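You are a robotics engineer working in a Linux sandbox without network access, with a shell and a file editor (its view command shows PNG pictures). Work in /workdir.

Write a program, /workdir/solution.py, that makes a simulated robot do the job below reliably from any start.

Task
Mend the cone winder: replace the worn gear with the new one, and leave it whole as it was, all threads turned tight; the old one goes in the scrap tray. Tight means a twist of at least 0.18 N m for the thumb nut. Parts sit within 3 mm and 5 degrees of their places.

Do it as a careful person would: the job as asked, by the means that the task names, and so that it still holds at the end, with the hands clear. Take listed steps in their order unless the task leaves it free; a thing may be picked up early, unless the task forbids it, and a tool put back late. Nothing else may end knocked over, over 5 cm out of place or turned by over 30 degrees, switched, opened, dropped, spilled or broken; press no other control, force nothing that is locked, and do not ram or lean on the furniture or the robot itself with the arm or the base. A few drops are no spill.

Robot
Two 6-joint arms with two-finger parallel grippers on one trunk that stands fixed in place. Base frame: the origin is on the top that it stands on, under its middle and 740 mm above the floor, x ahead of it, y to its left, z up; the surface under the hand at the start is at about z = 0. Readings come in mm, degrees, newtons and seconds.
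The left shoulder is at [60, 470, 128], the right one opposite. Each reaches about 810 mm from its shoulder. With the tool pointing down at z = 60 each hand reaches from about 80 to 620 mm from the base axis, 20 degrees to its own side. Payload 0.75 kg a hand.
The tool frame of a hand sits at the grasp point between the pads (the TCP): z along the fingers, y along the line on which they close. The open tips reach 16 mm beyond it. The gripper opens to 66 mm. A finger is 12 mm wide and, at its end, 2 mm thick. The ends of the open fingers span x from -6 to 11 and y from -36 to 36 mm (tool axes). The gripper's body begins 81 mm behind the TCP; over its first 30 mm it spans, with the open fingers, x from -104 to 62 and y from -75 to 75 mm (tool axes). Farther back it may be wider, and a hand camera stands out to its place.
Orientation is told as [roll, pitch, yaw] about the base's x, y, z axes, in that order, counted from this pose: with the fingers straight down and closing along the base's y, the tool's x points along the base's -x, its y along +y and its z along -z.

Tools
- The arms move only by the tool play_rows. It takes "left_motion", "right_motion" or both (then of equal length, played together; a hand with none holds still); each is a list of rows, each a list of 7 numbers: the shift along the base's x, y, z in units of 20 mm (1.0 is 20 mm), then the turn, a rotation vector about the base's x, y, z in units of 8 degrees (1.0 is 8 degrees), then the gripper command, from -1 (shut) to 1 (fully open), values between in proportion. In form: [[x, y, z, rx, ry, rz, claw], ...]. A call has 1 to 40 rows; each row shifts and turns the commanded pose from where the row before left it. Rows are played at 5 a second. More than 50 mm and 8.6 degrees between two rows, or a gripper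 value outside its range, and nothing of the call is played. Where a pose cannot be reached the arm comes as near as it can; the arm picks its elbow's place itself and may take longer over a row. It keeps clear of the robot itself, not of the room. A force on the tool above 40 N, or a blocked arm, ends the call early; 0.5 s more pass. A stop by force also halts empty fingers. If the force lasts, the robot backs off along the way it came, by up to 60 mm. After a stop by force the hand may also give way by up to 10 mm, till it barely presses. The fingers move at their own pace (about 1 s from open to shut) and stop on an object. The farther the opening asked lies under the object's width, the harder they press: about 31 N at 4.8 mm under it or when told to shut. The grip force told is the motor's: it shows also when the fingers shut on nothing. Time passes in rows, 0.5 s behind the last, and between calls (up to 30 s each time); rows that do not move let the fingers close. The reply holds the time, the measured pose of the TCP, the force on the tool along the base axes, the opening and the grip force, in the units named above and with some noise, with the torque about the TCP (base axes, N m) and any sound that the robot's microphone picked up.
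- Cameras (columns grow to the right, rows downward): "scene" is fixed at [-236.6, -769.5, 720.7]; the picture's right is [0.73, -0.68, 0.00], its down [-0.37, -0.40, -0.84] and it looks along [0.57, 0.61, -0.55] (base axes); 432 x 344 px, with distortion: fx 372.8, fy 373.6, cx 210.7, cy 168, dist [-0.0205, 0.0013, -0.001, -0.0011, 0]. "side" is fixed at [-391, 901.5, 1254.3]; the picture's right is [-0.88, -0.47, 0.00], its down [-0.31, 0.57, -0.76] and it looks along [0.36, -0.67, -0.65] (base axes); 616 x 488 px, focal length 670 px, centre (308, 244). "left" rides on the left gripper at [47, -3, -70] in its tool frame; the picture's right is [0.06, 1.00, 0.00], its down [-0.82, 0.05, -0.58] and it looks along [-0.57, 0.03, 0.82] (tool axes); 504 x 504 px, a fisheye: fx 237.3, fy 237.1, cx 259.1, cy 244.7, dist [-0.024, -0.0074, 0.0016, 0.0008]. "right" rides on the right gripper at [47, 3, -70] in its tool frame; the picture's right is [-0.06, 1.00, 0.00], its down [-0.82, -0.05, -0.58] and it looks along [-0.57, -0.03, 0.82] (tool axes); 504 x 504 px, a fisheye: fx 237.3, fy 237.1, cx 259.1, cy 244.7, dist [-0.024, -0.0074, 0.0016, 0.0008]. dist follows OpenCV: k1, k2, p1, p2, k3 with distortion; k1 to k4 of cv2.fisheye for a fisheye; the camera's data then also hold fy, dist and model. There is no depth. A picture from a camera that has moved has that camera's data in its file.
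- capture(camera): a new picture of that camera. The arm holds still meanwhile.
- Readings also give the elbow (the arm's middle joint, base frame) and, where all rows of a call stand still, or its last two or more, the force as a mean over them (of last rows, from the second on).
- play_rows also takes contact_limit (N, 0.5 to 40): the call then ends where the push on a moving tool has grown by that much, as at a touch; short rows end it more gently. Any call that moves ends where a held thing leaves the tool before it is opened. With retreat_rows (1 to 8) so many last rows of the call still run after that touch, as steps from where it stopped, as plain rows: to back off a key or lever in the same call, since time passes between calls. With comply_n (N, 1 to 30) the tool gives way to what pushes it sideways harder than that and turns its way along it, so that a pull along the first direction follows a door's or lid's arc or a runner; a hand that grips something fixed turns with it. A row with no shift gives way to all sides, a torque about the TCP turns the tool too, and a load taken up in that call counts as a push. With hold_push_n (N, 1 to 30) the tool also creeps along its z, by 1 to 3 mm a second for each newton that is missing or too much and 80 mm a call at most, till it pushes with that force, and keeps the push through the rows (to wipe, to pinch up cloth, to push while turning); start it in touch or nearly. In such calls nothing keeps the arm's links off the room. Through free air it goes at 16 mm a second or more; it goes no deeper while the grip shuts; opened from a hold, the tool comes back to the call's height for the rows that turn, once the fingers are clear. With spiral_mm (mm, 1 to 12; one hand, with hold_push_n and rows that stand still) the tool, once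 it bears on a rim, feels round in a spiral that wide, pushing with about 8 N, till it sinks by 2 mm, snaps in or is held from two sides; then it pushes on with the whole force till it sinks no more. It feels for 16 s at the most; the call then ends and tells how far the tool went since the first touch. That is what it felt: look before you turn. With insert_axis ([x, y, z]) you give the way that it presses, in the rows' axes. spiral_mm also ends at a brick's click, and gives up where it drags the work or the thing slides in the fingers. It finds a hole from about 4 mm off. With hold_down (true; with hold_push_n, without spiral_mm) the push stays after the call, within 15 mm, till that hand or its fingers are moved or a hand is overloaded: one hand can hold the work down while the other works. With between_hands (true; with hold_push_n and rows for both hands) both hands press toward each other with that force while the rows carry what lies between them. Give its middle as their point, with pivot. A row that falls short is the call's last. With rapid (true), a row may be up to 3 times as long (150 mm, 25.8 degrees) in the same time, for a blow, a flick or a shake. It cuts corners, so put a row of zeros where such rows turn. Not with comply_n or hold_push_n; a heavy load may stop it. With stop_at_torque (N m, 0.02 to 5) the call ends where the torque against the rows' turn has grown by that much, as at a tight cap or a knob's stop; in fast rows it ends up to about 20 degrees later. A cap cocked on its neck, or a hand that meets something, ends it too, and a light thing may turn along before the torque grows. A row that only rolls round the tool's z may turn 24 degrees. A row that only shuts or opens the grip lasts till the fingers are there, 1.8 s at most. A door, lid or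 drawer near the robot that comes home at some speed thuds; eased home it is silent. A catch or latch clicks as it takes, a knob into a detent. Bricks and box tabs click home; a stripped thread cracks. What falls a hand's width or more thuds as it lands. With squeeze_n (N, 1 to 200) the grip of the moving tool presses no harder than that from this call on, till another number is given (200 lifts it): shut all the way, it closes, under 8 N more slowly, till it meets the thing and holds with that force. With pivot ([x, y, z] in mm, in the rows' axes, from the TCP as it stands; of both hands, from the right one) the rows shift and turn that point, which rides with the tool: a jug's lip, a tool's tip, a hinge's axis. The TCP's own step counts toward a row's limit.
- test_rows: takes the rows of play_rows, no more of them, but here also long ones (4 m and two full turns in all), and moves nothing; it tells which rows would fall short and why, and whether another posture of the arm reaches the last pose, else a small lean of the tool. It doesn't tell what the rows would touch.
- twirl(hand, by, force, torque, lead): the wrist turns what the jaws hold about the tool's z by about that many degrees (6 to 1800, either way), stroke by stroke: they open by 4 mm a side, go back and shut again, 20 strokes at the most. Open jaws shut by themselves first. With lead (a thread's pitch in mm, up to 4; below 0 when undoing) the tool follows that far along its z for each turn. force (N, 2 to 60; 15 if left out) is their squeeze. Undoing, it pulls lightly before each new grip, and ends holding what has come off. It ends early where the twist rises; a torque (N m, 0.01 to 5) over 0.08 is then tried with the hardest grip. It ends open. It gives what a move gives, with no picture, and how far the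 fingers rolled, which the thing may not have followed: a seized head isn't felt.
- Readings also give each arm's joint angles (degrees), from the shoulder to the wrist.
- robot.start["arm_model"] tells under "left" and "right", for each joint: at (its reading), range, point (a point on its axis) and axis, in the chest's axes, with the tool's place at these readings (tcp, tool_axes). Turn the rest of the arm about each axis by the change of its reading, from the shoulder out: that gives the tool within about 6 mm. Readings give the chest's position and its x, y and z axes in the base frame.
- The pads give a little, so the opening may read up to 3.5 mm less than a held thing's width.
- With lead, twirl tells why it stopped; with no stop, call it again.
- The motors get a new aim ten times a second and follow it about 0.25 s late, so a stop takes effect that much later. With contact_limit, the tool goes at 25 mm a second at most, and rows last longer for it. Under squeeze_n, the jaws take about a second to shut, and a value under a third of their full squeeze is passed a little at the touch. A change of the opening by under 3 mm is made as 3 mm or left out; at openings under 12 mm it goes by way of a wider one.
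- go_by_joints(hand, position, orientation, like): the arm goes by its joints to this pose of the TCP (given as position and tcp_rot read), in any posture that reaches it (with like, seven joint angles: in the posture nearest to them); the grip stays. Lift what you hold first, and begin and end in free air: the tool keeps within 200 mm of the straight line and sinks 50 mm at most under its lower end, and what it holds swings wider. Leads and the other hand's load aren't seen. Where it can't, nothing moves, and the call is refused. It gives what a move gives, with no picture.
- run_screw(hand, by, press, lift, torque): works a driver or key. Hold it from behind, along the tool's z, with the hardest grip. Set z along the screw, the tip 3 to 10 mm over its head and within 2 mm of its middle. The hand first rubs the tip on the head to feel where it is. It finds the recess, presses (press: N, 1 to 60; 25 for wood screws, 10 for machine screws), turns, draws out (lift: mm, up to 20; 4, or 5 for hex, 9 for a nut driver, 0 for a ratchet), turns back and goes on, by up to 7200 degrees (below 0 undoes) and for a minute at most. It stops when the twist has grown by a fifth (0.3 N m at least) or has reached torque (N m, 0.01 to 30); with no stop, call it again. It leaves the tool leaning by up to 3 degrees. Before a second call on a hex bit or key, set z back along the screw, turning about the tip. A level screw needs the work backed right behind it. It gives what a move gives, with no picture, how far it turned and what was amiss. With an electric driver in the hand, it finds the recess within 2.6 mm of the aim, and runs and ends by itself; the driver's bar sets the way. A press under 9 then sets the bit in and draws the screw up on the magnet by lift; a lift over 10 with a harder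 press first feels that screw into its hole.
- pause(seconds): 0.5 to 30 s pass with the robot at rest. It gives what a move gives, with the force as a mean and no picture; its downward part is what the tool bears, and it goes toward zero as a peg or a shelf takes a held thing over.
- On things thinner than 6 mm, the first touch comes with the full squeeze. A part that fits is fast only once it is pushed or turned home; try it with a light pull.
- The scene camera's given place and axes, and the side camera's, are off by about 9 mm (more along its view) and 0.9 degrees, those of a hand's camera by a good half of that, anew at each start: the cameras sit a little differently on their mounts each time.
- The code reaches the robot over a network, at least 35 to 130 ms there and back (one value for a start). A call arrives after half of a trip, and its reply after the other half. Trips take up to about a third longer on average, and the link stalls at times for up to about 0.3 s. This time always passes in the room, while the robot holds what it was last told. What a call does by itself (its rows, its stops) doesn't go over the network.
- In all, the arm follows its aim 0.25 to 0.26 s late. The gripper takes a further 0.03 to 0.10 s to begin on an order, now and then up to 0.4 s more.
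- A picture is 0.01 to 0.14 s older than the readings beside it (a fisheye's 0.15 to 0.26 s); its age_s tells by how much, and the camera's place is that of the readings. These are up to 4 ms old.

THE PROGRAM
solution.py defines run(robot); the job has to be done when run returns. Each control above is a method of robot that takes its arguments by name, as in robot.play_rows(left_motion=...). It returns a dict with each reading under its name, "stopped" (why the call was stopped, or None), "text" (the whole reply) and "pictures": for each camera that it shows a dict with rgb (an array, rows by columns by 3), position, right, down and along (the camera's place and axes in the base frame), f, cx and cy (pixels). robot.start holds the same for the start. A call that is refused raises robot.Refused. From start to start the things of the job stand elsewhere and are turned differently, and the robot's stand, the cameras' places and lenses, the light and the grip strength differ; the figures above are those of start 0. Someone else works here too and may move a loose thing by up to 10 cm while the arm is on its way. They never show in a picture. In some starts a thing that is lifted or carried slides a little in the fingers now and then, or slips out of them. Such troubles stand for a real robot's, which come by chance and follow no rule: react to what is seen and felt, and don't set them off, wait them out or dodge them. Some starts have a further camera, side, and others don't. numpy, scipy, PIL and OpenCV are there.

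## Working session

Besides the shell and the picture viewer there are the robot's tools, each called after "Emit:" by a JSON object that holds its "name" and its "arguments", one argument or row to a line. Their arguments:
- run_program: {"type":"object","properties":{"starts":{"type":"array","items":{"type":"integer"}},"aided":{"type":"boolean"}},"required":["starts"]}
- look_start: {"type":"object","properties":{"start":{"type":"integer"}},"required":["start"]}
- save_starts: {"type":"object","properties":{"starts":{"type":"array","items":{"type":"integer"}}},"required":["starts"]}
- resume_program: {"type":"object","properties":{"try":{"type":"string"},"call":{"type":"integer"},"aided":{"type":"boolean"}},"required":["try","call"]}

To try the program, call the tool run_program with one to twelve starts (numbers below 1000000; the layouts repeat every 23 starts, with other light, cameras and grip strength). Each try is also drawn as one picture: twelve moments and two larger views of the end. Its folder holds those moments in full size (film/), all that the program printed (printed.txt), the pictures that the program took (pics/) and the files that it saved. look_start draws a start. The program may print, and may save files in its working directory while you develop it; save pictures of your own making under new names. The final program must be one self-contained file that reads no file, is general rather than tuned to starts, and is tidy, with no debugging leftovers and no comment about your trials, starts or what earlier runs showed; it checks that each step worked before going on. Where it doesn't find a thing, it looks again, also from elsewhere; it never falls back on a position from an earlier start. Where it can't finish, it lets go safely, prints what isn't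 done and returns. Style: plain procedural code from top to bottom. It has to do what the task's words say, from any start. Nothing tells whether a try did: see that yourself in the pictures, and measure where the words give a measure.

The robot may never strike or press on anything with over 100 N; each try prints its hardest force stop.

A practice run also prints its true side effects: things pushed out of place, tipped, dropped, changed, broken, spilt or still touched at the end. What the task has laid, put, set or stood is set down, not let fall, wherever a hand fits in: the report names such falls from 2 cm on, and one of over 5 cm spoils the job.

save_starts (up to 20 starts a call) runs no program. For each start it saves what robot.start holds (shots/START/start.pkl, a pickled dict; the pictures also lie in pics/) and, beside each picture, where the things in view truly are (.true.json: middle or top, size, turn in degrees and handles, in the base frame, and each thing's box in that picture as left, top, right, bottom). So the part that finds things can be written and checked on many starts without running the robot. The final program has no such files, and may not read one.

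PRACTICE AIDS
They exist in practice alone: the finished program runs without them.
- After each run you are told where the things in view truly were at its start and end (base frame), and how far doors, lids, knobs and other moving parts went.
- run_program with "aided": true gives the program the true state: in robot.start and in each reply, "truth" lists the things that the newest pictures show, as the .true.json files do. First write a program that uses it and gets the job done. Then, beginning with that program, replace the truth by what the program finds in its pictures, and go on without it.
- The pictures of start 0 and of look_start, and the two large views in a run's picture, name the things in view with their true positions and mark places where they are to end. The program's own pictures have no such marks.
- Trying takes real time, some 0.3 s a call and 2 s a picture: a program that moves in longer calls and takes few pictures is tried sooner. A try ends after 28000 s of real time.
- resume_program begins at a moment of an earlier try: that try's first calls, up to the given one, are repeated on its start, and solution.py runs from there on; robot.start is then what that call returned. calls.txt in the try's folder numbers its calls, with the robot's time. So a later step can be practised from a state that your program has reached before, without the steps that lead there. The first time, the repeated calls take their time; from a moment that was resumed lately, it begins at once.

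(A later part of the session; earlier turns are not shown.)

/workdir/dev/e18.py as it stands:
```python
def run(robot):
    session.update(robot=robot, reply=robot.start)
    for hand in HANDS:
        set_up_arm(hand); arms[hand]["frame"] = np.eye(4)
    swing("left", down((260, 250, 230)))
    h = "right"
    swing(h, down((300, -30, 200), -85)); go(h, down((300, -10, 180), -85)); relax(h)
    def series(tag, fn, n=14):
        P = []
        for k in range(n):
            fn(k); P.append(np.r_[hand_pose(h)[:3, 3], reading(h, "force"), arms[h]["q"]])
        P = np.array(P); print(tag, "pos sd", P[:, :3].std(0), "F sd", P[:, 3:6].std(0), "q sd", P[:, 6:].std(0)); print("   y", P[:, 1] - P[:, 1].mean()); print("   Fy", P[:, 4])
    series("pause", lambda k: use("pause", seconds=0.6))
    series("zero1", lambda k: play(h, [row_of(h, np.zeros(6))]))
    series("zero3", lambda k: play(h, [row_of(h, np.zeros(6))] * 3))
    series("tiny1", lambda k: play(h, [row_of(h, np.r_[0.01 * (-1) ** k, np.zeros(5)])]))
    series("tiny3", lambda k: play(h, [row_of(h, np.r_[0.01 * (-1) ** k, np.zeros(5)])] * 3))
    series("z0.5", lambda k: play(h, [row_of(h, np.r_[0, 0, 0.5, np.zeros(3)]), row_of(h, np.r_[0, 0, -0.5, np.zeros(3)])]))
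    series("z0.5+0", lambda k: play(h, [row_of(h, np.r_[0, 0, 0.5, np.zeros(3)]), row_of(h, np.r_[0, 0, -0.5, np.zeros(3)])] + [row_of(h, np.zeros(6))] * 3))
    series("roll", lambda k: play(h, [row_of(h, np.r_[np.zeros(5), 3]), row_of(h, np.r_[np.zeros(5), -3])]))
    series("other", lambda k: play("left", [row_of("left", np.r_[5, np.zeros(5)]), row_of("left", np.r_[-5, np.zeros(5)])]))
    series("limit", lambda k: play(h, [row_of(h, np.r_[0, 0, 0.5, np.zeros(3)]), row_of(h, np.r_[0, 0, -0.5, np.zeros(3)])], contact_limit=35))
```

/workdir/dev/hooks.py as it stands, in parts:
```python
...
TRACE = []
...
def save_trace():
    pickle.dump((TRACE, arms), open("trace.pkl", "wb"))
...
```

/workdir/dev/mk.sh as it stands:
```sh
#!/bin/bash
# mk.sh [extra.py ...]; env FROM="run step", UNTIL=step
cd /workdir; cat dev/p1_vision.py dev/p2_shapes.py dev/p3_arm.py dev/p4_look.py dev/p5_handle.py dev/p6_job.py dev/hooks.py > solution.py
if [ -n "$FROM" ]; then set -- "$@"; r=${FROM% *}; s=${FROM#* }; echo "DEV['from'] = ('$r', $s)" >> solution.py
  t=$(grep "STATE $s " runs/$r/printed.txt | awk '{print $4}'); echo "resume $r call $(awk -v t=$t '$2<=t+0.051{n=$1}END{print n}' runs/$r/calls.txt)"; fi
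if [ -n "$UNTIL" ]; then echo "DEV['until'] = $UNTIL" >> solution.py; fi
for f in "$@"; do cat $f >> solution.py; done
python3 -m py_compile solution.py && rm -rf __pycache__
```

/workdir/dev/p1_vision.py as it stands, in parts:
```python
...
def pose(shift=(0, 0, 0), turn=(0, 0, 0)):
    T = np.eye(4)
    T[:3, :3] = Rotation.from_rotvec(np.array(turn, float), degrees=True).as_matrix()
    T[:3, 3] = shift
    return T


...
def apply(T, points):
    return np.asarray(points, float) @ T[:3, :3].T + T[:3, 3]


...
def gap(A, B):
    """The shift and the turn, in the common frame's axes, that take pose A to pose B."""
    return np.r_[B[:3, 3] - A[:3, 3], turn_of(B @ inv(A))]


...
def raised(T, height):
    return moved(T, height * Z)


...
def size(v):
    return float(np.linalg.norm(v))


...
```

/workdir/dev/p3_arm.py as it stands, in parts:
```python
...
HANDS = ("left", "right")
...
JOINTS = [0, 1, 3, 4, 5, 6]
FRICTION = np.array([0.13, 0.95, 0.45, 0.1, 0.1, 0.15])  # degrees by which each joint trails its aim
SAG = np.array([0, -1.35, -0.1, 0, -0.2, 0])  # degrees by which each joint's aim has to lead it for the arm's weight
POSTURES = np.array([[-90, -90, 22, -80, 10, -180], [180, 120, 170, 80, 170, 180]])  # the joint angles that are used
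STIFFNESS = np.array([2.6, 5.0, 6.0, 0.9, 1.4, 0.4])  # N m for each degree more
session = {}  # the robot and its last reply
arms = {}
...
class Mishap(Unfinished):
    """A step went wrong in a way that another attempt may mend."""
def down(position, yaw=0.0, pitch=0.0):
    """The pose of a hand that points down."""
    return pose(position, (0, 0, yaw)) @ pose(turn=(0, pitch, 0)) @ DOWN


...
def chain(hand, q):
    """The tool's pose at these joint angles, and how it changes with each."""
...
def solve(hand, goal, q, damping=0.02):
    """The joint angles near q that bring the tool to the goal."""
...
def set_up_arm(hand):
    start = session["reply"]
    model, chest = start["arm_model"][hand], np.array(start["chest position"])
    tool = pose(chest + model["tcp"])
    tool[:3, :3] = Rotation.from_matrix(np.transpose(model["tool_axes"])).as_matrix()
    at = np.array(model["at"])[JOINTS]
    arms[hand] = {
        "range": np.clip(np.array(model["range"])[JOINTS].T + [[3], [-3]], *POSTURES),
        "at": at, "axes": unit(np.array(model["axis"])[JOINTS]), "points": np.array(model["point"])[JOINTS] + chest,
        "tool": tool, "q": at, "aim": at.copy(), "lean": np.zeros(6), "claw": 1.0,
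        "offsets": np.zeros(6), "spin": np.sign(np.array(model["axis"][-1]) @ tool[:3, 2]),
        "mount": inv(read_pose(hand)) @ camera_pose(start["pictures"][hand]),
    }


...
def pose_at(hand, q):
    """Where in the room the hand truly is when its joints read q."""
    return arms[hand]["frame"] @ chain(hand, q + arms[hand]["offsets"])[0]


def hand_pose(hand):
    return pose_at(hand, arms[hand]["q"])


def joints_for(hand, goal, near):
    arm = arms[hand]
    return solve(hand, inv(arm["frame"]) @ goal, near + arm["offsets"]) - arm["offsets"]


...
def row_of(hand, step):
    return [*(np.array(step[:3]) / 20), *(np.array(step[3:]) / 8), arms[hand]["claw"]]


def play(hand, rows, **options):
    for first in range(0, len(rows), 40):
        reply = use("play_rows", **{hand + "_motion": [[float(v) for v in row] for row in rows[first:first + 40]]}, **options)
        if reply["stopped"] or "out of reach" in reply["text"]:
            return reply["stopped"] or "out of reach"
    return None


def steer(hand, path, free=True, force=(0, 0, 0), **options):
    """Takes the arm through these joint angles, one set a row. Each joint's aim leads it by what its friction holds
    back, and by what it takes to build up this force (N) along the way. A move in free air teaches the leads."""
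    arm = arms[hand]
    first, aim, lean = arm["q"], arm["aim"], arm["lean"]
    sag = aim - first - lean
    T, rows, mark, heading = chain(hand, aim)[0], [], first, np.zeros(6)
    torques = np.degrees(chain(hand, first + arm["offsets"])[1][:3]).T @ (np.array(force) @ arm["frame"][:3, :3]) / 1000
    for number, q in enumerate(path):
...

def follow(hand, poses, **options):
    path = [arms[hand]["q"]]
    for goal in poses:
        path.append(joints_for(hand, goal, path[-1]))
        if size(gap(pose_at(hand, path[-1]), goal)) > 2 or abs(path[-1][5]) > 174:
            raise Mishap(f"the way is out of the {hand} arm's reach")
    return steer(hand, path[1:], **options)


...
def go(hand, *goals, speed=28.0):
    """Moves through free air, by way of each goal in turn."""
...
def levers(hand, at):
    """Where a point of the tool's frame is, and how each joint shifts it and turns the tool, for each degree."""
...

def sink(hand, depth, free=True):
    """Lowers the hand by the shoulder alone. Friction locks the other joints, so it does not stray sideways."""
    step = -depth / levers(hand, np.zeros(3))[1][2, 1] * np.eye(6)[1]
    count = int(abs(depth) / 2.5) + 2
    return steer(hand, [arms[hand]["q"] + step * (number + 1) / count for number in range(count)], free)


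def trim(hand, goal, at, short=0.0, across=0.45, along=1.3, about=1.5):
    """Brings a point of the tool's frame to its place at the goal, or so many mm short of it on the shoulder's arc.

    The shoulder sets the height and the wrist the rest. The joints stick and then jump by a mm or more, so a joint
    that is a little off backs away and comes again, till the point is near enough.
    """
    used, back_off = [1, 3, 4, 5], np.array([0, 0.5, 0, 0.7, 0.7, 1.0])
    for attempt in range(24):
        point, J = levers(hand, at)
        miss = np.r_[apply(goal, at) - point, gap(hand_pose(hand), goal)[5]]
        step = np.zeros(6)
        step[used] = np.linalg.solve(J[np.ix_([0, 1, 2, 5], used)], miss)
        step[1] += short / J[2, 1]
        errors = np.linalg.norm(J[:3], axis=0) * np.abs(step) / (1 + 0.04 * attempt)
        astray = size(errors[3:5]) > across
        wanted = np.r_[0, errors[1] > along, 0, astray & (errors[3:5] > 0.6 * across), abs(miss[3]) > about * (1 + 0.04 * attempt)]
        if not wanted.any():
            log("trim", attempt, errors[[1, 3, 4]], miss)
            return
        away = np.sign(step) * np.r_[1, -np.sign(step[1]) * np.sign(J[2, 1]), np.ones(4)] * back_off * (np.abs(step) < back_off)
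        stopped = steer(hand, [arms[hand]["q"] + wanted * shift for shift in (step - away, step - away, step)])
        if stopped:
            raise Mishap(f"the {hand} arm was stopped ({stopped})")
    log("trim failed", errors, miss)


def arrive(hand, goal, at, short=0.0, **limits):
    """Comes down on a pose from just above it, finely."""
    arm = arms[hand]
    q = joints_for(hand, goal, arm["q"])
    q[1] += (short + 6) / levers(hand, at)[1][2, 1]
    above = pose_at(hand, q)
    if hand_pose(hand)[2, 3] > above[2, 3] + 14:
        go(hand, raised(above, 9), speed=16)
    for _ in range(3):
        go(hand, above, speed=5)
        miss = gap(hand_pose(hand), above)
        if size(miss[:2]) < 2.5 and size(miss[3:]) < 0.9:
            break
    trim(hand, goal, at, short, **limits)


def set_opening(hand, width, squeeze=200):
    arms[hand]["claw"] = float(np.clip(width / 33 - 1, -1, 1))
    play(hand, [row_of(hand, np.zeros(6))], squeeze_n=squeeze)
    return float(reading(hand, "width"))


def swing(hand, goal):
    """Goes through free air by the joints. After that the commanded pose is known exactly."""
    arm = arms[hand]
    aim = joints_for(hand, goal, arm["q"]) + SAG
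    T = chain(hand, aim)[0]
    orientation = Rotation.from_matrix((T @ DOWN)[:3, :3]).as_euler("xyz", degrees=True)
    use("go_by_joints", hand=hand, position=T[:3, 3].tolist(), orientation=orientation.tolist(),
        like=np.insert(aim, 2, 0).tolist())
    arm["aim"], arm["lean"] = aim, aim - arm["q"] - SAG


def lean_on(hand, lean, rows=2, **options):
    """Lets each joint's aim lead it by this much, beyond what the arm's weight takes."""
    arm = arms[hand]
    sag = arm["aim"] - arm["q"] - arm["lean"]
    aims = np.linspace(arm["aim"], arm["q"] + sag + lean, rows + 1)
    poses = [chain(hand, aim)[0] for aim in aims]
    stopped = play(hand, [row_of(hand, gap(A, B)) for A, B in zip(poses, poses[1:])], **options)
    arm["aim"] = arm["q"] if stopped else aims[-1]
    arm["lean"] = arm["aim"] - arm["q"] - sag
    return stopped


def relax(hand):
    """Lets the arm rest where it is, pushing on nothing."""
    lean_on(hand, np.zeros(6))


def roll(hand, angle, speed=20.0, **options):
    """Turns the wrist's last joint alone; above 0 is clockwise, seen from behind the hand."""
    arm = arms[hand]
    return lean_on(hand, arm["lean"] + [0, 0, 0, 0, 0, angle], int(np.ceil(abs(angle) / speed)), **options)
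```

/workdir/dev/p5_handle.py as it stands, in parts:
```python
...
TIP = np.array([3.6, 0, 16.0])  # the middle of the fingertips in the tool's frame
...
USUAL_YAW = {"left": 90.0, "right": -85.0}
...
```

Emit:
{"name": "run_program", "arguments": {
  "starts": [2]
}}

```text
start 2: the program ran to its end; ended at 154 s after 144 calls; force stops 0; side effects: none; picture: runs/031_start2/film.png
truly, at the start (base frame, mm): drive gear middle [255.0, 82.0, 58.0], turned -90.0 degrees; spindle gear middle [255.0, -40.0, 58.0], turned -90.0 degrees; new gear middle [234.0, -227.0, 23.0], turned 104.0 degrees; bridge plate middle [255.0, 30.0, 62.0], turned -90.0 degrees; thumb nut middle [255.0, 10.0, 75.0], turned -90.0 degrees; winding head middle [255.0, -40.0, 104.0], turned -90.0 degrees; winder crank middle [255.0, 99.0, 96.0], turned -90.0 degrees; worn gear middle [255.0, 10.0, 44.0], turned -84.0 degrees; scrap tray top [270.0, -340.0, 15.0], turned -90.0 degrees; scrap tray middle [270.0, -340.0, 22.0], turned -90.0 degrees; cone winder base middle [255.0, 30.0, 44.0], turned -90.0 degrees; cone winder project board middle [320.0, -70.0, 6.0], turned -90.0 degrees; cone winder leaflet middle [584.0, -412.0, 133.0], turned -90.0 degrees; blue t-shirt middle [422.0, 421.0, 34.0], its own corners (two of the hem, then the upper outer ends) [[422.0, 352.0, 2.0], [422.0, 409.0, 1.0], [516.0, 450.0, 1.0], [340.0, 362.0, 5.0]], the middle of its top edge [427.0, 512.0, 2.0], 21% lying open
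truly, at the end (base frame, mm): drive gear middle [255.0, 82.0, 58.0], turned -90.0 degrees; spindle gear middle [255.0, -40.0, 58.0], turned -90.0 degrees; new gear middle [234.0, -227.0, 23.0], turned 104.0 degrees; bridge plate middle [255.0, 30.0, 62.0], turned -90.0 degrees; thumb nut middle [255.0, 10.0, 75.0], turned -90.0 degrees; winding head middle [255.0, -40.0, 104.0], turned -90.0 degrees; winder crank middle [255.0, 99.0, 96.0], turned -90.0 degrees; worn gear middle [255.0, 10.0, 44.0], turned -84.0 degrees; scrap tray top [270.0, -340.0, 15.0], turned -90.0 degrees; cone winder base middle [255.0, 30.0, 44.0], turned -90.0 degrees; cone winder project board middle [320.0, -70.0, 6.0], turned -90.0 degrees; blue t-shirt middle [422.0, 421.0, 34.0], its own corners (two of the hem, then the upper outer ends) [[422.0, 352.0, 2.0], [422.0, 409.0, 1.0], [516.0, 450.0, 1.0], [340.0, 362.0, 5.0]], the middle of its top edge [427.0, 512.0, 2.0], 21% lying open; scrap tray middle [270.0, -340.0, 22.0], turned -90.0 degrees; ribbon reel middle [640.0, 315.0, 11.0], turned -20.0 degrees; paper tape roll middle [650.0, 220.0, 8.0], turned -90.0 degrees
pause pos sd [0. 0. 0.] F sd [0.6  0.38 0.45] q sd [0. 0. 0. 0. 0. 0.]
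   y [0. 0. 0. 0. 0. 0. 0. 0. 0. 0. 0. 0. 0. 0.]
   Fy [-0.4  0.8 -0.2  0.   0.2  0.   0.2 -0.1  0.6  0.1  0.6 -0.2 -0.6  0.3]
zero1 pos sd [0. 0. 0.] F sd [0.51 0.36 0.47] q sd [0. 0. 0. 0. 0. 0.]
   y [0. 0. 0. 0. 0. 0. 0. 0. 0. 0. 0. 0. 0. 0.]
   Fy [ 0.6  0.4  0.2  0.   0.1 -0.5  0.1  0.  -0.4  0.2 -0.7  0.2  0.5  0. ]
zero3 pos sd [0.   0.   0.05] F sd [0.3  0.47 0.57] q sd [0.   0.   0.01 0.   0.01 0.  ]
   y [ 0.  0.  0.  0.  0.  0.  0.  0. -0. -0. -0. -0. -0. -0.]
   Fy [-0.5  0.3  0.9  0.   0.9  0.1 -0.7  0.1  0.1  0.1 -0.1  0.9 -0.1 -0.1]
tiny1 pos sd [0. 0. 0.] F sd [0.37 0.44 0.69] q sd [0. 0. 0. 0. 0. 0.]
   y [0. 0. 0. 0. 0. 0. 0. 0. 0. 0. 0. 0. 0. 0.]
   Fy [ 0.1  0.1  0.1 -0.3  0.5  0.7  0.7  0.2  0.4 -0.4 -0.3  0.5  0.9  1.1]
tiny3 pos sd [0. 0. 0.] F sd [0.51 0.43 0.53] q sd [0. 0. 0. 0. 0. 0.]
   y [0. 0. 0. 0. 0. 0. 0. 0. 0. 0. 0. 0. 0. 0.]
   Fy [ 0.1  0.6  0.4  1.  -0.3  0.8 -0.1  0.  -0.2 -0.1 -0.2  0.9  0.5  0.4]
z0.5 pos sd [0. 0. 0.] F sd [0.72 1.7  1.09] q sd [0. 0. 0. 0. 0. 0.]
   y [0. 0. 0. 0. 0. 0. 0. 0. 0. 0. 0. 0. 0. 0.]
   Fy [-0.4  0.2  2.2 -4.2  3.3  2.5 -0.4 -0.5 -0.1 -0.1 -0.4 -0.5 -0.2  0.1]
z0.5+0 pos sd [0.2  0.13 0.99] F sd [2.18 4.06 2.  ] q sd [0.02 0.03 0.21 0.02 0.13 0.02]
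   y [-0.13 -0.13 -0.13 -0.13 -0.03 -0.03 -0.03 -0.03 -0.03  0.27  0.27  0.07  0.07 -0.03]
   Fy [ 3.7  2.7  3.4  2.3 -4.3 -6.  -4.5 -4.5 -5.6 -5.4 -2.7  4.3  2.3  3.8]
roll pos sd [0.06 0.11 0.45] F sd [1.73 2.88 1.37] q sd [0.01 0.03 0.1  0.03 0.07 0.1 ]
   y [-0.25 -0.05 -0.15  0.05  0.05  0.05  0.05  0.05  0.15  0.05  0.05  0.05  0.05 -0.15]
   Fy [ 2.2 -0.2 -4.6 -3.2 -0.1  1.1 -4.8 -3.3 -1.7  4.6  2.7  0.8  3.   2. ]
other pos sd [0. 0. 0.] F sd [0.55 0.52 0.53] q sd [0. 0. 0. 0. 0. 0.]
   y [0. 0. 0. 0. 0. 0. 0. 0. 0. 0. 0. 0. 0. 0.]
   Fy [2.1 0.8 1.  2.1 1.  0.8 1.4 0.7 1.8 1.2 2.1 0.6 1.  1.1]
limit pos sd [0.07 0.18 0.91] F sd [1.79 3.72 2.08] q sd [0.01 0.02 0.19 0.02 0.11 0.01]
   y [-0.14  0.26  0.26  0.46 -0.04 -0.04 -0.04 -0.14 -0.14 -0.14 -0.14 -0.04 -0.04 -0.14]
   Fy [-4.8 -4.4 -4.  -2.8  4.2  3.   3.3 -1.3 -6.1 -4.4  4.6 -5.1 -1.8 -4.9]
```

```bash
cd /workdir; python3 - <<'EOF'
s=open('dev/e18.py').read()
s=s[:s.index('    series("pause"')]
s=s.replace('''print("   y", P[:, 1] - P[:, 1].mean()); ''','')
s+='''    for d in (0.03, 0.06, 0.1, 0.15, 0.25, 0.4, 0.6, 1.0):
        series(f"z{d}", lambda k: play(h, [row_of(h, np.r_[0, 0, d, np.zeros(3)]), row_of(h, np.r_[0, 0, -d, np.zeros(3)])] * 3), 10)
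    for d in (0.02, 0.05, 0.1, 0.2, 0.4):
        series(f"r{d}", lambda k: play(h, [row_of(h, np.r_[np.zeros(5), d]), row_of(h, np.r_[np.zeros(5), -d])] * 3), 10)
'''
open('dev/e18.py','w').write(s)
EOF
dev/mk.sh dev/e18.py
```

```text
(no output)
```

Emit:
{"name": "run_program", "arguments": {
  "starts": [2]
}}

```text
start 2: the program ran to its end; ended at 236 s after 134 calls; force stops 0; side effects: none; picture: runs/032_start2/film.png
truly, at the start (base frame, mm): drive gear middle [255.0, 82.0, 58.0], turned -90.0 degrees; spindle gear middle [255.0, -40.0, 58.0], turned -90.0 degrees; new gear middle [234.0, -227.0, 23.0], turned 104.0 degrees; bridge plate middle [255.0, 30.0, 62.0], turned -90.0 degrees; thumb nut middle [255.0, 10.0, 75.0], turned -90.0 degrees; winding head middle [255.0, -40.0, 104.0], turned -90.0 degrees; winder crank middle [255.0, 99.0, 96.0], turned -90.0 degrees; worn gear middle [255.0, 10.0, 44.0], turned -84.0 degrees; scrap tray top [270.0, -340.0, 15.0], turned -90.0 degrees; scrap tray middle [270.0, -340.0, 22.0], turned -90.0 degrees; cone winder base middle [255.0, 30.0, 44.0], turned -90.0 degrees; cone winder project board middle [320.0, -70.0, 6.0], turned -90.0 degrees; cone winder leaflet middle [584.0, -412.0, 133.0], turned -90.0 degrees; blue t-shirt middle [422.0, 421.0, 34.0], its own corners (two of the hem, then the upper outer ends) [[422.0, 352.0, 2.0], [422.0, 409.0, 1.0], [516.0, 450.0, 1.0], [340.0, 362.0, 5.0]], the middle of its top edge [427.0, 512.0, 2.0], 21% lying open
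truly, at the end (base frame, mm): drive gear middle [255.0, 82.0, 58.0], turned -90.0 degrees; spindle gear middle [255.0, -40.0, 58.0], turned -90.0 degrees; new gear middle [234.0, -227.0, 23.0], turned 104.0 degrees; bridge plate middle [255.0, 30.0, 62.0], turned -90.0 degrees; thumb nut middle [255.0, 10.0, 75.0], turned -90.0 degrees; winding head middle [255.0, -40.0, 104.0], turned -90.0 degrees; winder crank middle [255.0, 99.0, 96.0], turned -90.0 degrees; worn gear middle [255.0, 10.0, 44.0], turned -84.0 degrees; scrap tray top [270.0, -340.0, 15.0], turned -90.0 degrees; cone winder base middle [255.0, 30.0, 44.0], turned -90.0 degrees; cone winder project board middle [320.0, -70.0, 6.0], turned -90.0 degrees; blue t-shirt middle [422.0, 421.0, 34.0], its own corners (two of the hem, then the upper outer ends) [[422.0, 352.0, 2.0], [422.0, 409.0, 1.0], [516.0, 450.0, 1.0], [340.0, 362.0, 5.0]], the middle of its top edge [427.0, 512.0, 2.0], 21% lying open; scrap tray middle [270.0, -340.0, 22.0], turned -90.0 degrees; ribbon reel middle [640.0, 315.0, 11.0], turned -20.0 degrees
z0.03 pos sd [0. 0. 0.] F sd [0.55 0.69 0.46] q sd [0. 0. 0. 0. 0. 0.]
   Fy [3.9 2.8 4.1 3.6 3.4 2.4 3.9 2.2 3.1 4.3]
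z0.06 pos sd [0.33 0.24 0.85] F sd [1.39 2.54 1.38] q sd [0.02 0.03 0.22 0.01 0.08 0.02]
   Fy [-4.3 -0.2  1.9 -1.5 -4.2  1.5 -0.4  2.8  3.3  1.2]
z0.1 pos sd [0.11 0.18 1.02] F sd [1.66 3.34 1.96] q sd [0.01 0.04 0.17 0.02 0.09 0.01]
   Fy [ 1.   0.7  0.9  3.2 -4.7  1.1 -5.1  4.6 -4.  -4.1]
z0.15 pos sd [0.12 0.18 0.7 ] F sd [2.05 3.1  1.76] q sd [0.01 0.03 0.17 0.03 0.1  0.01]
   Fy [-2.9  0.5 -0.3  0.8 -4.5 -0.6  3.7  3.8  4.3 -4.4]
z0.25 pos sd [0.15 0.26 0.8 ] F sd [1.59 3.29 1.89] q sd [0.01 0.05 0.2  0.02 0.13 0.01]
   Fy [-4.5 -2.2  3.7  1.3  3.6 -5.1  2.2  3.5  3.9 -0.5]
z0.4 pos sd [0.05 0.05 0.38] F sd [1.43 3.25 1.84] q sd [0.01 0.02 0.06 0.04 0.04 0.01]
   Fy [-2.6 -2.8  3.2  4.4 -5.1 -1.9 -4.3  0.6  0.6  3.8]
z0.6 pos sd [0.   0.   0.05] F sd [1.19 2.46 1.09] q sd [0.   0.   0.01 0.   0.01 0.  ]
   Fy [-3.7 -3.7  0.2  0.1 -2.7  2.7 -4.6  2.7 -0.7 -1.4]
z1.0 pos sd [0.1  0.13 0.89] F sd [1.5  3.07 1.75] q sd [0.02 0.02 0.19 0.03 0.14 0.01]
   Fy [-3.1 -0.7 -4.9 -5.1  0.5  3.8  1.7  1.3  3.7 -1.9]
r0.02 pos sd [0.16 0.19 0.63] F sd [1.3  2.45 1.33] q sd [0.01 0.04 0.11 0.02 0.1  0.01]
   Fy [-0.6 -4.9  2.5  2.7 -2.   2.2  1.3  3.  -1.4 -0.9]
r0.05 pos sd [0.17 0.29 0.82] F sd [2.07 3.39 1.96] q sd [0.02 0.05 0.21 0.03 0.1  0.02]
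   Fy [-4.9 -5.7 -5.9 -0.4 -3.8  1.7 -0.6  1.3  2.3  3.7]
r0.1 pos sd [0.1  0.16 0.47] F sd [1.11 2.14 1.42] q sd [0.01 0.04 0.15 0.02 0.08 0.01]
   Fy [-1.7  2.1 -4.5  0.5 -2.7 -3.2 -3.6 -3.3 -5.2 -1.1]
r0.2 pos sd [0.05 0.04 0.33] F sd [1.47 3.1  1.46] q sd [0.01 0.03 0.06 0.01 0.06 0.01]
   Fy [-6.   3.5  2.9 -0.7 -0.3  0.7  3.8 -4.9  0.2 -0.3]
r0.4 pos sd [0.05 0.09 0.2 ] F sd [1.4  2.12 1.14] q sd [0.   0.04 0.1  0.   0.06 0.  ]
   Fy [ 2.   1.2 -0.7 -2.5 -2.2  0.7  1.1  2.7  2.6 -3.5]
```

```bash
cd /workdir
python3 - <<'EOF'
p='/workdir/dev/p3_arm.py'; s=open(p).read()
a=s.index('FRICTION = np.array'); b=s.index('POSTURES =')
s=s[:a]+s[b:]
s=s.replace('''"aim": at.copy(), "lean": np.zeros(6), "claw": 1.0,
        "offsets": np.zeros(6),''','''"aim": at.copy(), "claw": 1.0, "lessons": np.zeros(6),
        "sag": np.array([0, 0, -0.4, 0, 0, 0.1]), "friction": np.array([0.15, 0.3, 0.42, 0.15, 0.18, 0.2]),
        "offsets": np.zeros(6),''')
a=s.index('def steer('); b=s.index('def follow(')
s=s[:a]+'''def leads(hand, q):
    """By how many degrees each joint's aim has to lead it: to bear the arm's weight, and to overcome its friction."""
    load = abs(np.degrees(chain(hand, q)[1][2, 1])) * np.eye(6)[1]
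    return arms[hand]["sag"] - 0.003 * load, arms[hand]["friction"] + 0.0018 * load


def aim_at(hand, aims, most=8.4, **options):
    """Sends the joints' aims through these angles. Returns why the arm was stopped, if it was."""
    arm, rows = arms[hand], []
    poses = [chain(hand, aim)[0] for aim in [arm["aim"], *aims]]
    for before, after in zip(poses, poses[1:]):
        step = gap(before, after)
        pieces = int(max(size(step[:3]) / 48, size(step[3:]) / most)) + 1
        rows += [row_of(hand, step / pieces)] * pieces
    stopped = play(hand, rows, **options)
    arm["aim"] = arm["q"] if stopped else aims[-1]
    return stopped


def steer(hand, path, free=True, force=(0, 0, 0), **options):
    """Takes the arm through these joint angles, one set a row, building up this force (N) along the way.

    A joint that is to move is led by its friction, one that is to stand is not. Moves in free air teach the leads.
    """
    arm, aims = arms[hand], []
    first, mark, heading = arm["q"], arm["q"], np.zeros(6)
    torques = np.degrees(chain(hand, first + arm["offsets"])[1][:3]).T @ (np.array(force) @ arm["frame"][:3, :3]) / 1000
    for number, q in enumerate(path):
        going = np.abs(q - mark) > 0.08
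        heading, mark = np.where(going, np.sign(q - mark), heading), np.where(going, q, mark)
        sag, friction = leads(hand, q)
        aims.append(q + sag + heading * friction + torques / STIFFNESS * (number + 1) / len(path))
    stopped = aim_at(hand, aims, **options)
    if free and not stopped:
        telling = heading * (path[-1] - [first, *path][max(len(path) - 3, 0)]) > 0.6
        arm["lessons"] += telling
        lesson = telling * np.clip(path[-1] - arm["q"], -0.7, 0.7) * np.maximum(0.06, 1 / (arm["lessons"] + 3))
        arm["sag"], arm["friction"] = arm["sag"] + lesson, np.maximum(arm["friction"] + 0.5 * heading * lesson, 0.05)
    return stopped


'''+s[b:]
s=s.replace('''    aim = joints_for(hand, goal, arm["q"]) + SAG
''','''    q = joints_for(hand, goal, arm["q"])
    aim = q + leads(hand, q)[0]
''').replace('''    arm["aim"], arm["lean"] = aim, aim - arm["q"] - SAG
''','''    arm["aim"] = aim
''')
a=s.index('def lean_on(')
s=s[:a]+'''def relax(hand):
    """Lets the arm rest where it is, pushing on nothing."""
    steer(hand, [arms[hand]["q"]], free=False)


def roll(hand, angle, speed=20.0, **options):
    """Turns the wrist's last joint alone; above 0 is clockwise, seen from behind the hand."""
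    arm = arms[hand]
    turns = np.linspace(0, arm["spin"] * angle, int(np.ceil(abs(angle) / speed)) + 1)[1:]
    return aim_at(hand, [arm["aim"] + turn * np.eye(6)[5] for turn in turns], 24, **options)
'''
s=s.replace('back_off = [1, 3, 4, 5], np.array([0, 0.5, 0, 0.7, 0.7, 1.0])','back_off = [1, 3, 4, 5], np.array([0, 0.8, 0, 0.8, 0.9, 1.0])')
s=s.replace('''        away = np.sign(step) * np.r_[1, -np.sign(step[1]) * np.sign(J[2, 1]), np.ones(4)] * back_off * (np.abs(step) < back_off)
''','''        away = np.sign(step) * back_off * (np.abs(step) < back_off)
        away[1] = -np.sign(J[2, 1]) * abs(away[1])
''')
open(p,'w').write(s)
EOF
cat > dev/e19.py <<'EOF'
def run(robot):
    session.update(robot=robot, reply=robot.start)
    for hand in HANDS:
        set_up_arm(hand); arms[hand]["frame"] = np.eye(4)
    rng = np.random.default_rng(1)
    for hand in HANDS:
        s = 1 if hand == "left" else -1
        swing(hand, down((260, s * 250, 230)))
    for hand in HANDS:
        s = 1 if hand == "left" else -1
        for n in range(14):
            go(hand, down((rng.uniform(200, 330), s * rng.uniform(100, 250), 210), USUAL_YAW[hand] + rng.uniform(-60, 60)))
            T = down((rng.uniform(200, 260), s * rng.uniform(30, 70), 185), USUAL_YAW[hand])
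            go(hand, raised(T, 20))
            g0 = gap(hand_pose(hand), raised(T, 20))
            t0 = len(TRACE)
            arrive(hand, T, TIP, 3)
            t1 = len(TRACE); A = hand_pose(hand)
            sink(hand, 7, free=False)
            print(hand, "go", g0[:3], "calls", t1 - t0, "at", gap(T, A), "sunk", gap(T, hand_pose(hand))[:3])
        print(arms[hand]["sag"], arms[hand]["friction"])
        go(hand, down((260, s * 250, 230)))
    save_trace()
def log(*a): pass
EOF
dev/mk.sh dev/e19.py; grep -n "lean" dev/p*.py
```

```text
dev/p4_look.py:246:    """Fits a part that lies about. A gear may lean on something; the other parts are taken to lie as guessed."""
```

Emit:
{"name": "run_program", "arguments": {
  "starts": [2]
}}

```text
start 2: the program crashed; ended at 131 s after 92 calls; force stops 0; side effects: none; picture: runs/033_start2/film.png
truly, at the start (base frame, mm): drive gear middle [255.0, 82.0, 58.0], turned -90.0 degrees; spindle gear middle [255.0, -40.0, 58.0], turned -90.0 degrees; new gear middle [234.0, -227.0, 23.0], turned 104.0 degrees; bridge plate middle [255.0, 30.0, 62.0], turned -90.0 degrees; thumb nut middle [255.0, 10.0, 75.0], turned -90.0 degrees; winding head middle [255.0, -40.0, 104.0], turned -90.0 degrees; winder crank middle [255.0, 99.0, 96.0], turned -90.0 degrees; worn gear middle [255.0, 10.0, 44.0], turned -84.0 degrees; scrap tray top [270.0, -340.0, 15.0], turned -90.0 degrees; scrap tray middle [270.0, -340.0, 22.0], turned -90.0 degrees; cone winder base middle [255.0, 30.0, 44.0], turned -90.0 degrees; cone winder project board middle [320.0, -70.0, 6.0], turned -90.0 degrees; cone winder leaflet middle [584.0, -412.0, 133.0], turned -90.0 degrees; blue t-shirt middle [422.0, 421.0, 34.0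], its own corners (two of the hem, then the upper outer ends) [[422.0, 352.0, 2.0], [422.0, 409.0, 1.0], [516.0, 450.0, 1.0], [340.0, 362.0, 5.0]], the middle of its top edge [427.0, 512.0, 2.0], 21% lying open
truly, at the end (base frame, mm): drive gear middle [255.0, 82.0, 58.0], turned -90.0 degrees; spindle gear middle [255.0, -40.0, 58.0], turned -90.0 degrees; new gear middle [234.0, -227.0, 23.0], turned 104.0 degrees; bridge plate middle [255.0, 30.0, 62.0], turned -90.0 degrees; thumb nut middle [255.0, 10.0, 75.0], turned -90.0 degrees; winding head middle [255.0, -40.0, 104.0], turned -90.0 degrees; winder crank middle [255.0, 99.0, 96.0], turned -90.0 degrees; worn gear middle [255.0, 10.0, 44.0], turned -84.0 degrees; scrap tray top [270.0, -340.0, 15.0], turned -90.0 degrees; cone winder base middle [255.0, 30.0, 44.0], turned -90.0 degrees; scrap tray middle [270.0, -340.0, 22.0], turned -90.0 degrees; cone winder project board middle [320.0, -70.0, 6.0], turned -90.0 degrees; cone winder leaflet middle [584.0, -412.0, 133.0], turned -90.0 degrees; blue t-shirt middle [422.0, 421.0, 34.0], its own corners (two of the hem, then the upper outer ends) [[422.0, 352.0, 2.0], [422.0, 409.0, 1.0], [516.0, 450.0, 1.0], [340.0, 362.0, 5.0]], the middle of its top edge [427.0, 512.0, 2.0], 21% lying open
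left go [ 1.62 -1.93 -0.3 ] calls 5 at [-0.02  0.23  2.    0.3  -0.6  -0.1 ] sunk [ 0.38 -0.97 -4.8 ]
left go [ 1.88 -1.1   0.5 ] calls 3 at [ 0.22  0.3   2.7  -0.2   0.1   0.3 ] sunk [ 0.62 -0.4  -5.8 ]
left go [ 1.21 -1.47 -1.1 ] calls 8 at [ 0.59 -0.63  2.    1.3   1.3   0.41] sunk [ 1.79 -3.13 -6.5 ]
left go [-0.69 -1.81  1.2 ] calls 11 at [ 0.49 -0.19  2.4   1.5   0.4   0.11] sunk [ 0.79 -1.49 -7.8 ]
left go [-0.96  1.87  1.9 ] calls 5 at [ 0.16  0.53  1.9  -0.   -0.   -0.1 ] sunk [ 0.56 -1.07 -7.4 ]
left go [-0.26  1.8  -0.4 ] calls 8 at [ 0.06  0.5   3.4   0.    0.8  -0.1 ] sunk [ 0.66 -0.6  -5.6 ]
left go [-0.3   0.22 -1.4 ] calls 3 at [-0.    0.38  3.5  -0.7   0.   -0.1 ] sunk [ 0.3  -0.82 -2.2 ]
left go [-0.94  0.39 -1.  ] calls 10 at [-0.06  0.51  4.3  -0.2  -0.1   0.  ] sunk [ 0.44 -0.69 -2.7 ]
left go [ 0.21  0.7  -1.  ] calls 10 at [ 0.79  0.7   2.3  -1.41  2.09  0.57] sunk [ 1.29 -0.7  -4.9 ]
Traceback (most recent call last):
  File "solution.py", line 1480, in run
    go(hand, down((rng.uniform(200, 330), s * rng.uniform(100, 250), 210), USUAL_YAW[hand] + rng.uniform(-60, 60)))
    ~~^^^^^^^^^^^^^^^^^^^^^^^^^^^^^^^^^^^^^^^^^^^^^^^^^^^^^^^^^^^^^^^^^^^^^^^^^^^^^^^^^^^^^^^^^^^^^^^^^^^^^^^^^^^^^
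  File "solution.py", line 571, in go
    stopped = follow(hand, path)
  File "solution.py", line 545, in follow
    raise Mishap(f"the way is out of the {hand} arm's reach")
<run_path>.Mishap: the way is out of the left arm's reach
```

```bash
cd /workdir; python3 - <<'EOF'
p='/workdir/dev/p3_arm.py'; s=open(p).read()
a=s.index('def sink('); b=s.index('def set_opening(')
s=s[:a]+'''def sink(hand, depth):
    """Lowers the hand by the shoulder alone. Friction locks the other joints, so it does not stray sideways."""
    arm, step = arms[hand], -depth / levers(hand, np.zeros(3))[1][2, 1]
    sag, friction = leads(hand, arm["q"])
    aims = np.tile(arm["aim"], (int(abs(depth) / 2.5) + 2, 1))
    aims[:, 1] = arm["q"][1] + sag[1] + np.sign(step) * friction[1] + np.linspace(0, step, len(aims) + 1)[1:]
    stopped = aim_at(hand, aims)
    if stopped:
        raise Mishap(f"the {hand} arm was stopped ({stopped})")


def trim(hand, goal, at, short=0.0, across=0.45, along=1.3, about=1.5):
    """Brings a point of the tool's frame to its place at the goal, or so many mm short of it on the shoulder's arc.

    The shoulder sets the height and the wrist the rest. The joints stick and then jump by a mm or more, so a joint
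    that is a little off backs away and comes again, till the point is near enough.
    """
    arm, used, back_off = arms[hand], [1, 3, 4, 5], np.array([0, 0.8, 0, 0.8, 0.9, 1.0])
    elbow = joints_for(hand, goal, arm["q"])[2]
    for attempt in range(24):
        point, J = levers(hand, at)
        miss = np.r_[apply(goal, at) - point, gap(hand_pose(hand), goal)[5]]
        step = np.zeros(6)
        step[used] = np.linalg.solve(J[np.ix_([0, 1, 2, 5], used)], miss)
        step[1] += short / J[2, 1]
        errors = np.linalg.norm(J[:3], axis=0) * np.abs(step) / (1 + 0.04 * attempt)
        astray = size(errors[3:5]) > across
        wanted = np.r_[0, errors[1] > along, 0, astray & (errors[3:5] > 0.6 * across), abs(miss[3]) > about * (1 + 0.04 * attempt)]
        if attempt and not wanted.any():
            log("trim", attempt, errors[[1, 3, 4]], miss)
            return
        sag, friction = leads(hand, arm["q"])
        heading = wanted * np.sign(step)
        rest = np.where(np.arange(6) == 2, elbow, arm["q"]) + sag + wanted * step
        near = heading * (np.abs(step) < back_off)
        before = rest - near * (back_off + friction)
        stopped = aim_at(hand, [before, before, rest + heading * friction, rest + heading * friction, rest][:5 if wanted.any() else 1])
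        if stopped:
            raise Mishap(f"the {hand} arm was stopped ({stopped})")
    log("trim failed", errors, miss)


def arrive(hand, goal, at, short=0.0, **limits):
    """Comes down on a pose from just above it, finely."""
    q = joints_for(hand, goal, arms[hand]["q"])
    q[1] += (short + 6) / levers(hand, at)[1][2, 1]
    above = pose_at(hand, q)
    if hand_pose(hand)[2, 3] > above[2, 3] + 14:
        go(hand, raised(above, 9), speed=16)
    for _ in range(3):
        go(hand, above, speed=5)
        miss = gap(hand_pose(hand), above)
        if size(miss[:2]) < 3 and size(miss[3:]) < 1.2:
            break
    trim(hand, goal, at, short, **limits)


'''+s[b:]
s=s.replace('''        near = heading * (np.abs(step) < back_off)
''','''        near = heading * (np.abs(step) < back_off)
        if near[1]:
            heading[1] = near[1] = np.sign(-J[2, 1])
''')
open(p,'w').write(s)
p='/workdir/dev/e19.py'; s=open(p).read()
s=s.replace(", free=False","").replace("USUAL_YAW[hand] + rng.uniform(-60, 60)","USUAL_YAW[hand] - s * rng.uniform(0, 90)")
s=s.replace('''"sunk", gap(T, hand_pose(hand))[:3])''','''"sunk", gap(pose_at(hand, joints_for(hand, T, arms[hand]["q"]) + np.eye(6)[1] * (hand_pose(hand)[2, 3] - T[2, 3]) / levers(hand, TIP)[1][2, 1]) @ pose(TIP), hand_pose(hand) @ pose(TIP))[:2], round(hand_pose(hand)[2, 3] - T[2, 3], 1))''')
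open(p,'w').write(s)
EOF
sed -i 's/sink(hand, \(.*\), free=False)/sink(hand, \1)/' dev/p5_handle.py dev/p6_job.py; dev/mk.sh dev/e19.py
```

```text
(no output)
```

Emit:
{"name": "run_program", "arguments": {
  "starts": [2]
}}

```text
start 2: the program ran to its end; ended at 923 s after 522 calls; force stops 0; side effects: none; picture: runs/034_start2/film.png
truly, at the start (base frame, mm): drive gear middle [255.0, 82.0, 58.0], turned -90.0 degrees; spindle gear middle [255.0, -40.0, 58.0], turned -90.0 degrees; new gear middle [234.0, -227.0, 23.0], turned 104.0 degrees; bridge plate middle [255.0, 30.0, 62.0], turned -90.0 degrees; thumb nut middle [255.0, 10.0, 75.0], turned -90.0 degrees; winding head middle [255.0, -40.0, 104.0], turned -90.0 degrees; winder crank middle [255.0, 99.0, 96.0], turned -90.0 degrees; worn gear middle [255.0, 10.0, 44.0], turned -84.0 degrees; scrap tray top [270.0, -340.0, 15.0], turned -90.0 degrees; scrap tray middle [270.0, -340.0, 22.0], turned -90.0 degrees; cone winder base middle [255.0, 30.0, 44.0], turned -90.0 degrees; cone winder project board middle [320.0, -70.0, 6.0], turned -90.0 degrees; cone winder leaflet middle [584.0, -412.0, 133.0], turned -90.0 degrees; blue t-shirt middle [422.0, 421.0, 34.0], its own corners (two of the hem, then the upper outer ends) [[422.0, 352.0, 2.0], [422.0, 409.0, 1.0], [516.0, 450.0, 1.0], [340.0, 362.0, 5.0]], the middle of its top edge [427.0, 512.0, 2.0], 21% lying open
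truly, at the end (base frame, mm): drive gear middle [255.0, 82.0, 58.0], turned -90.0 degrees; spindle gear middle [255.0, -40.0, 58.0], turned -90.0 degrees; new gear middle [234.0, -227.0, 23.0], turned 104.0 degrees; bridge plate middle [255.0, 30.0, 62.0], turned -90.0 degrees; thumb nut middle [255.0, 10.0, 75.0], turned -90.0 degrees; winding head middle [255.0, -40.0, 104.0], turned -90.0 degrees; winder crank middle [255.0, 99.0, 96.0], turned -90.0 degrees; worn gear middle [255.0, 10.0, 44.0], turned -84.0 degrees; scrap tray top [270.0, -340.0, 15.0], turned -90.0 degrees; scrap tray middle [270.0, -340.0, 22.0], turned -90.0 degrees; cone winder project board middle [320.0, -70.0, 6.0], turned -90.0 degrees; cone winder base middle [255.0, 30.0, 44.0], turned -90.0 degrees; blue t-shirt middle [422.0, 421.0, 34.0], its own corners (two of the hem, then the upper outer ends) [[422.0, 352.0, 2.0], [422.0, 409.0, 1.0], [516.0, 450.0, 1.0], [340.0, 362.0, 5.0]], the middle of its top edge [427.0, 512.0, 2.0], 21% lying open; cone winder leaflet middle [584.0, -412.0, 133.0], turned -90.0 degrees; ribbon reel middle [640.0, 315.0, 11.0], turned -20.0 degrees; paper tape roll middle [650.0, 220.0, 8.0], turned -90.0 degrees
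0.5  -0.1   0.1 ] sunk [-0.17 -0.28] -5.2
left go [-0.96  1.7   0.4 ] calls 8 at [-0.04  0.    3.1  -0.2  -0.1   0.3 ] sunk [-0.09  0.23] -4.6
left go [0.6  0.22 0.6 ] calls 2 at [-0.4   0.08  3.2  -0.5  -0.3   0.  ] sunk [-0.56  0.19] -3.9
left go [-0.54 -0.11  2.8 ] calls 7 at [-0.36 -0.09  3.3   0.1  -1.4  -0.4 ] sunk [-0.47 -0.04] -3.3
left go [ 0.41  1.4  -0.  ] calls 9 at [-0.41  0.9   4.2  -0.4  -0.9  -0.2 ] sunk [ 0.5  -0.45] -2.2
left go [-0.52 -1.21  0.2 ] calls 25 at [ 0.62 -1.89  3.2  -0.51 -2.8  -0.39] sunk [ 1.05 -2.39] -2.6
left go [ 1.14 -3.45 -0.1 ] calls 25 at [ 0.46 -2.05  2.7  -1.   -1.6  -0.19] sunk [ 1.02 -2.95] -1.3
left go [ 0.39 -1.42  2.3 ] calls 25 at [ 0.71 -0.88  4.2  -0.41 -2.3  -0.59] sunk [ 1.65 -1.86] -2.1
left go [ 0.09 -0.88  1.2 ] calls 25 at [ 1.11 -1.92  1.8  -1.3  -0.7  -0.09] sunk [ 1.61 -3.06] -3.7
left go [-1.   -1.95  2.4 ] calls 25 at [ 2.6  -1.25  1.6  -1.2  -0.21  0.6 ] sunk [ 1.89 -2.25] -7.9
[ 0.12  0.3  -0.91 -0.01  0.38  0.08] [0.15 0.29 0.45 0.14 0.28 0.27]
right go [0.46 0.72 0.7 ] calls 10 at [ 0.04 -0.32  3.3   0.46  0.44 -0.2 ] sunk [0.33 0.05] -3.2
right go [-0.29  0.08  0.9 ] calls 4 at [ 0.39 -0.18  1.9   0.39  0.13 -0.1 ] sunk [0.92 0.86] -4.5
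right go [-1.5   0.85 -0.4 ] calls 19 at [-0.3  -0.05  2.6   0.46 -0.66  0.1 ] sunk [0.27 0.52] -2.2
right go [ 0.41 -0.37  0.8 ] calls 15 at [ 0.49 -0.43  4.3   0.88  0.27 -0.4 ] sunk [0.59 0.29] -3.7
right go [-0.15  0.5   0.9 ] calls 9 at [ 0.25 -0.3   1.9   0.58  0.25 -0.1 ] sunk [0.83 0.99] -4.4
right go [0.73 0.59 0.9 ] calls 7 at [-0.53 -0.49  4.5   0.55  0.65 -0.3 ] sunk [-0.36 -0.1 ] -3.3
right go [-1.17  0.29  2.2 ] calls 16 at [ 1.07 -0.69  1.3   1.35  1.91 -0.88] sunk [0.74 0.84] -6.9
right go [-0.83  0.17 -0.4 ] calls 25 at [ 0.63  0.33  2.5   1.75  1.85 -0.37] sunk [0.44 1.19] -3.9
right go [-1.91  0.58  1.1 ] calls 25 at [ 1.11  2.02  3.1   1.76  0.55 -0.59] sunk [1.14 2.46] -4.1
right go [-0.   -1.94  3.1 ] calls 25 at [ 0.8   0.94  3.9   1.48  0.33 -0.3 ] sunk [1.08 2.67] -2.1
right go [-1.3   0.56  1.9 ] calls 25 at [ 1.    0.64  4.5   1.97  1.67 -0.37] sunk [1.44 1.89] -1.5
right go [-2.27  0.73  1.9 ] calls 25 at [ 1.87  0.97  2.5   2.34  3.21 -0.33] sunk [1.6  1.72] -4.8
right go [-0.82 -0.75  2.8 ] calls 25 at [ 2.12  1.35  3.8   3.02  3.74 -1.1 ] sunk [1.4  2.03] -4.0
right go [-1.22 -0.71  1.9 ] calls 25 at [ 1.42  1.81  3.6   2.86  2.95 -0.13] sunk [2.42 3.19] -5.9
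[ 0.23  0.03 -0.81 -0.04  0.36  0.32] [0.16 0.32 0.53 0.17 0.35 0.26]
```

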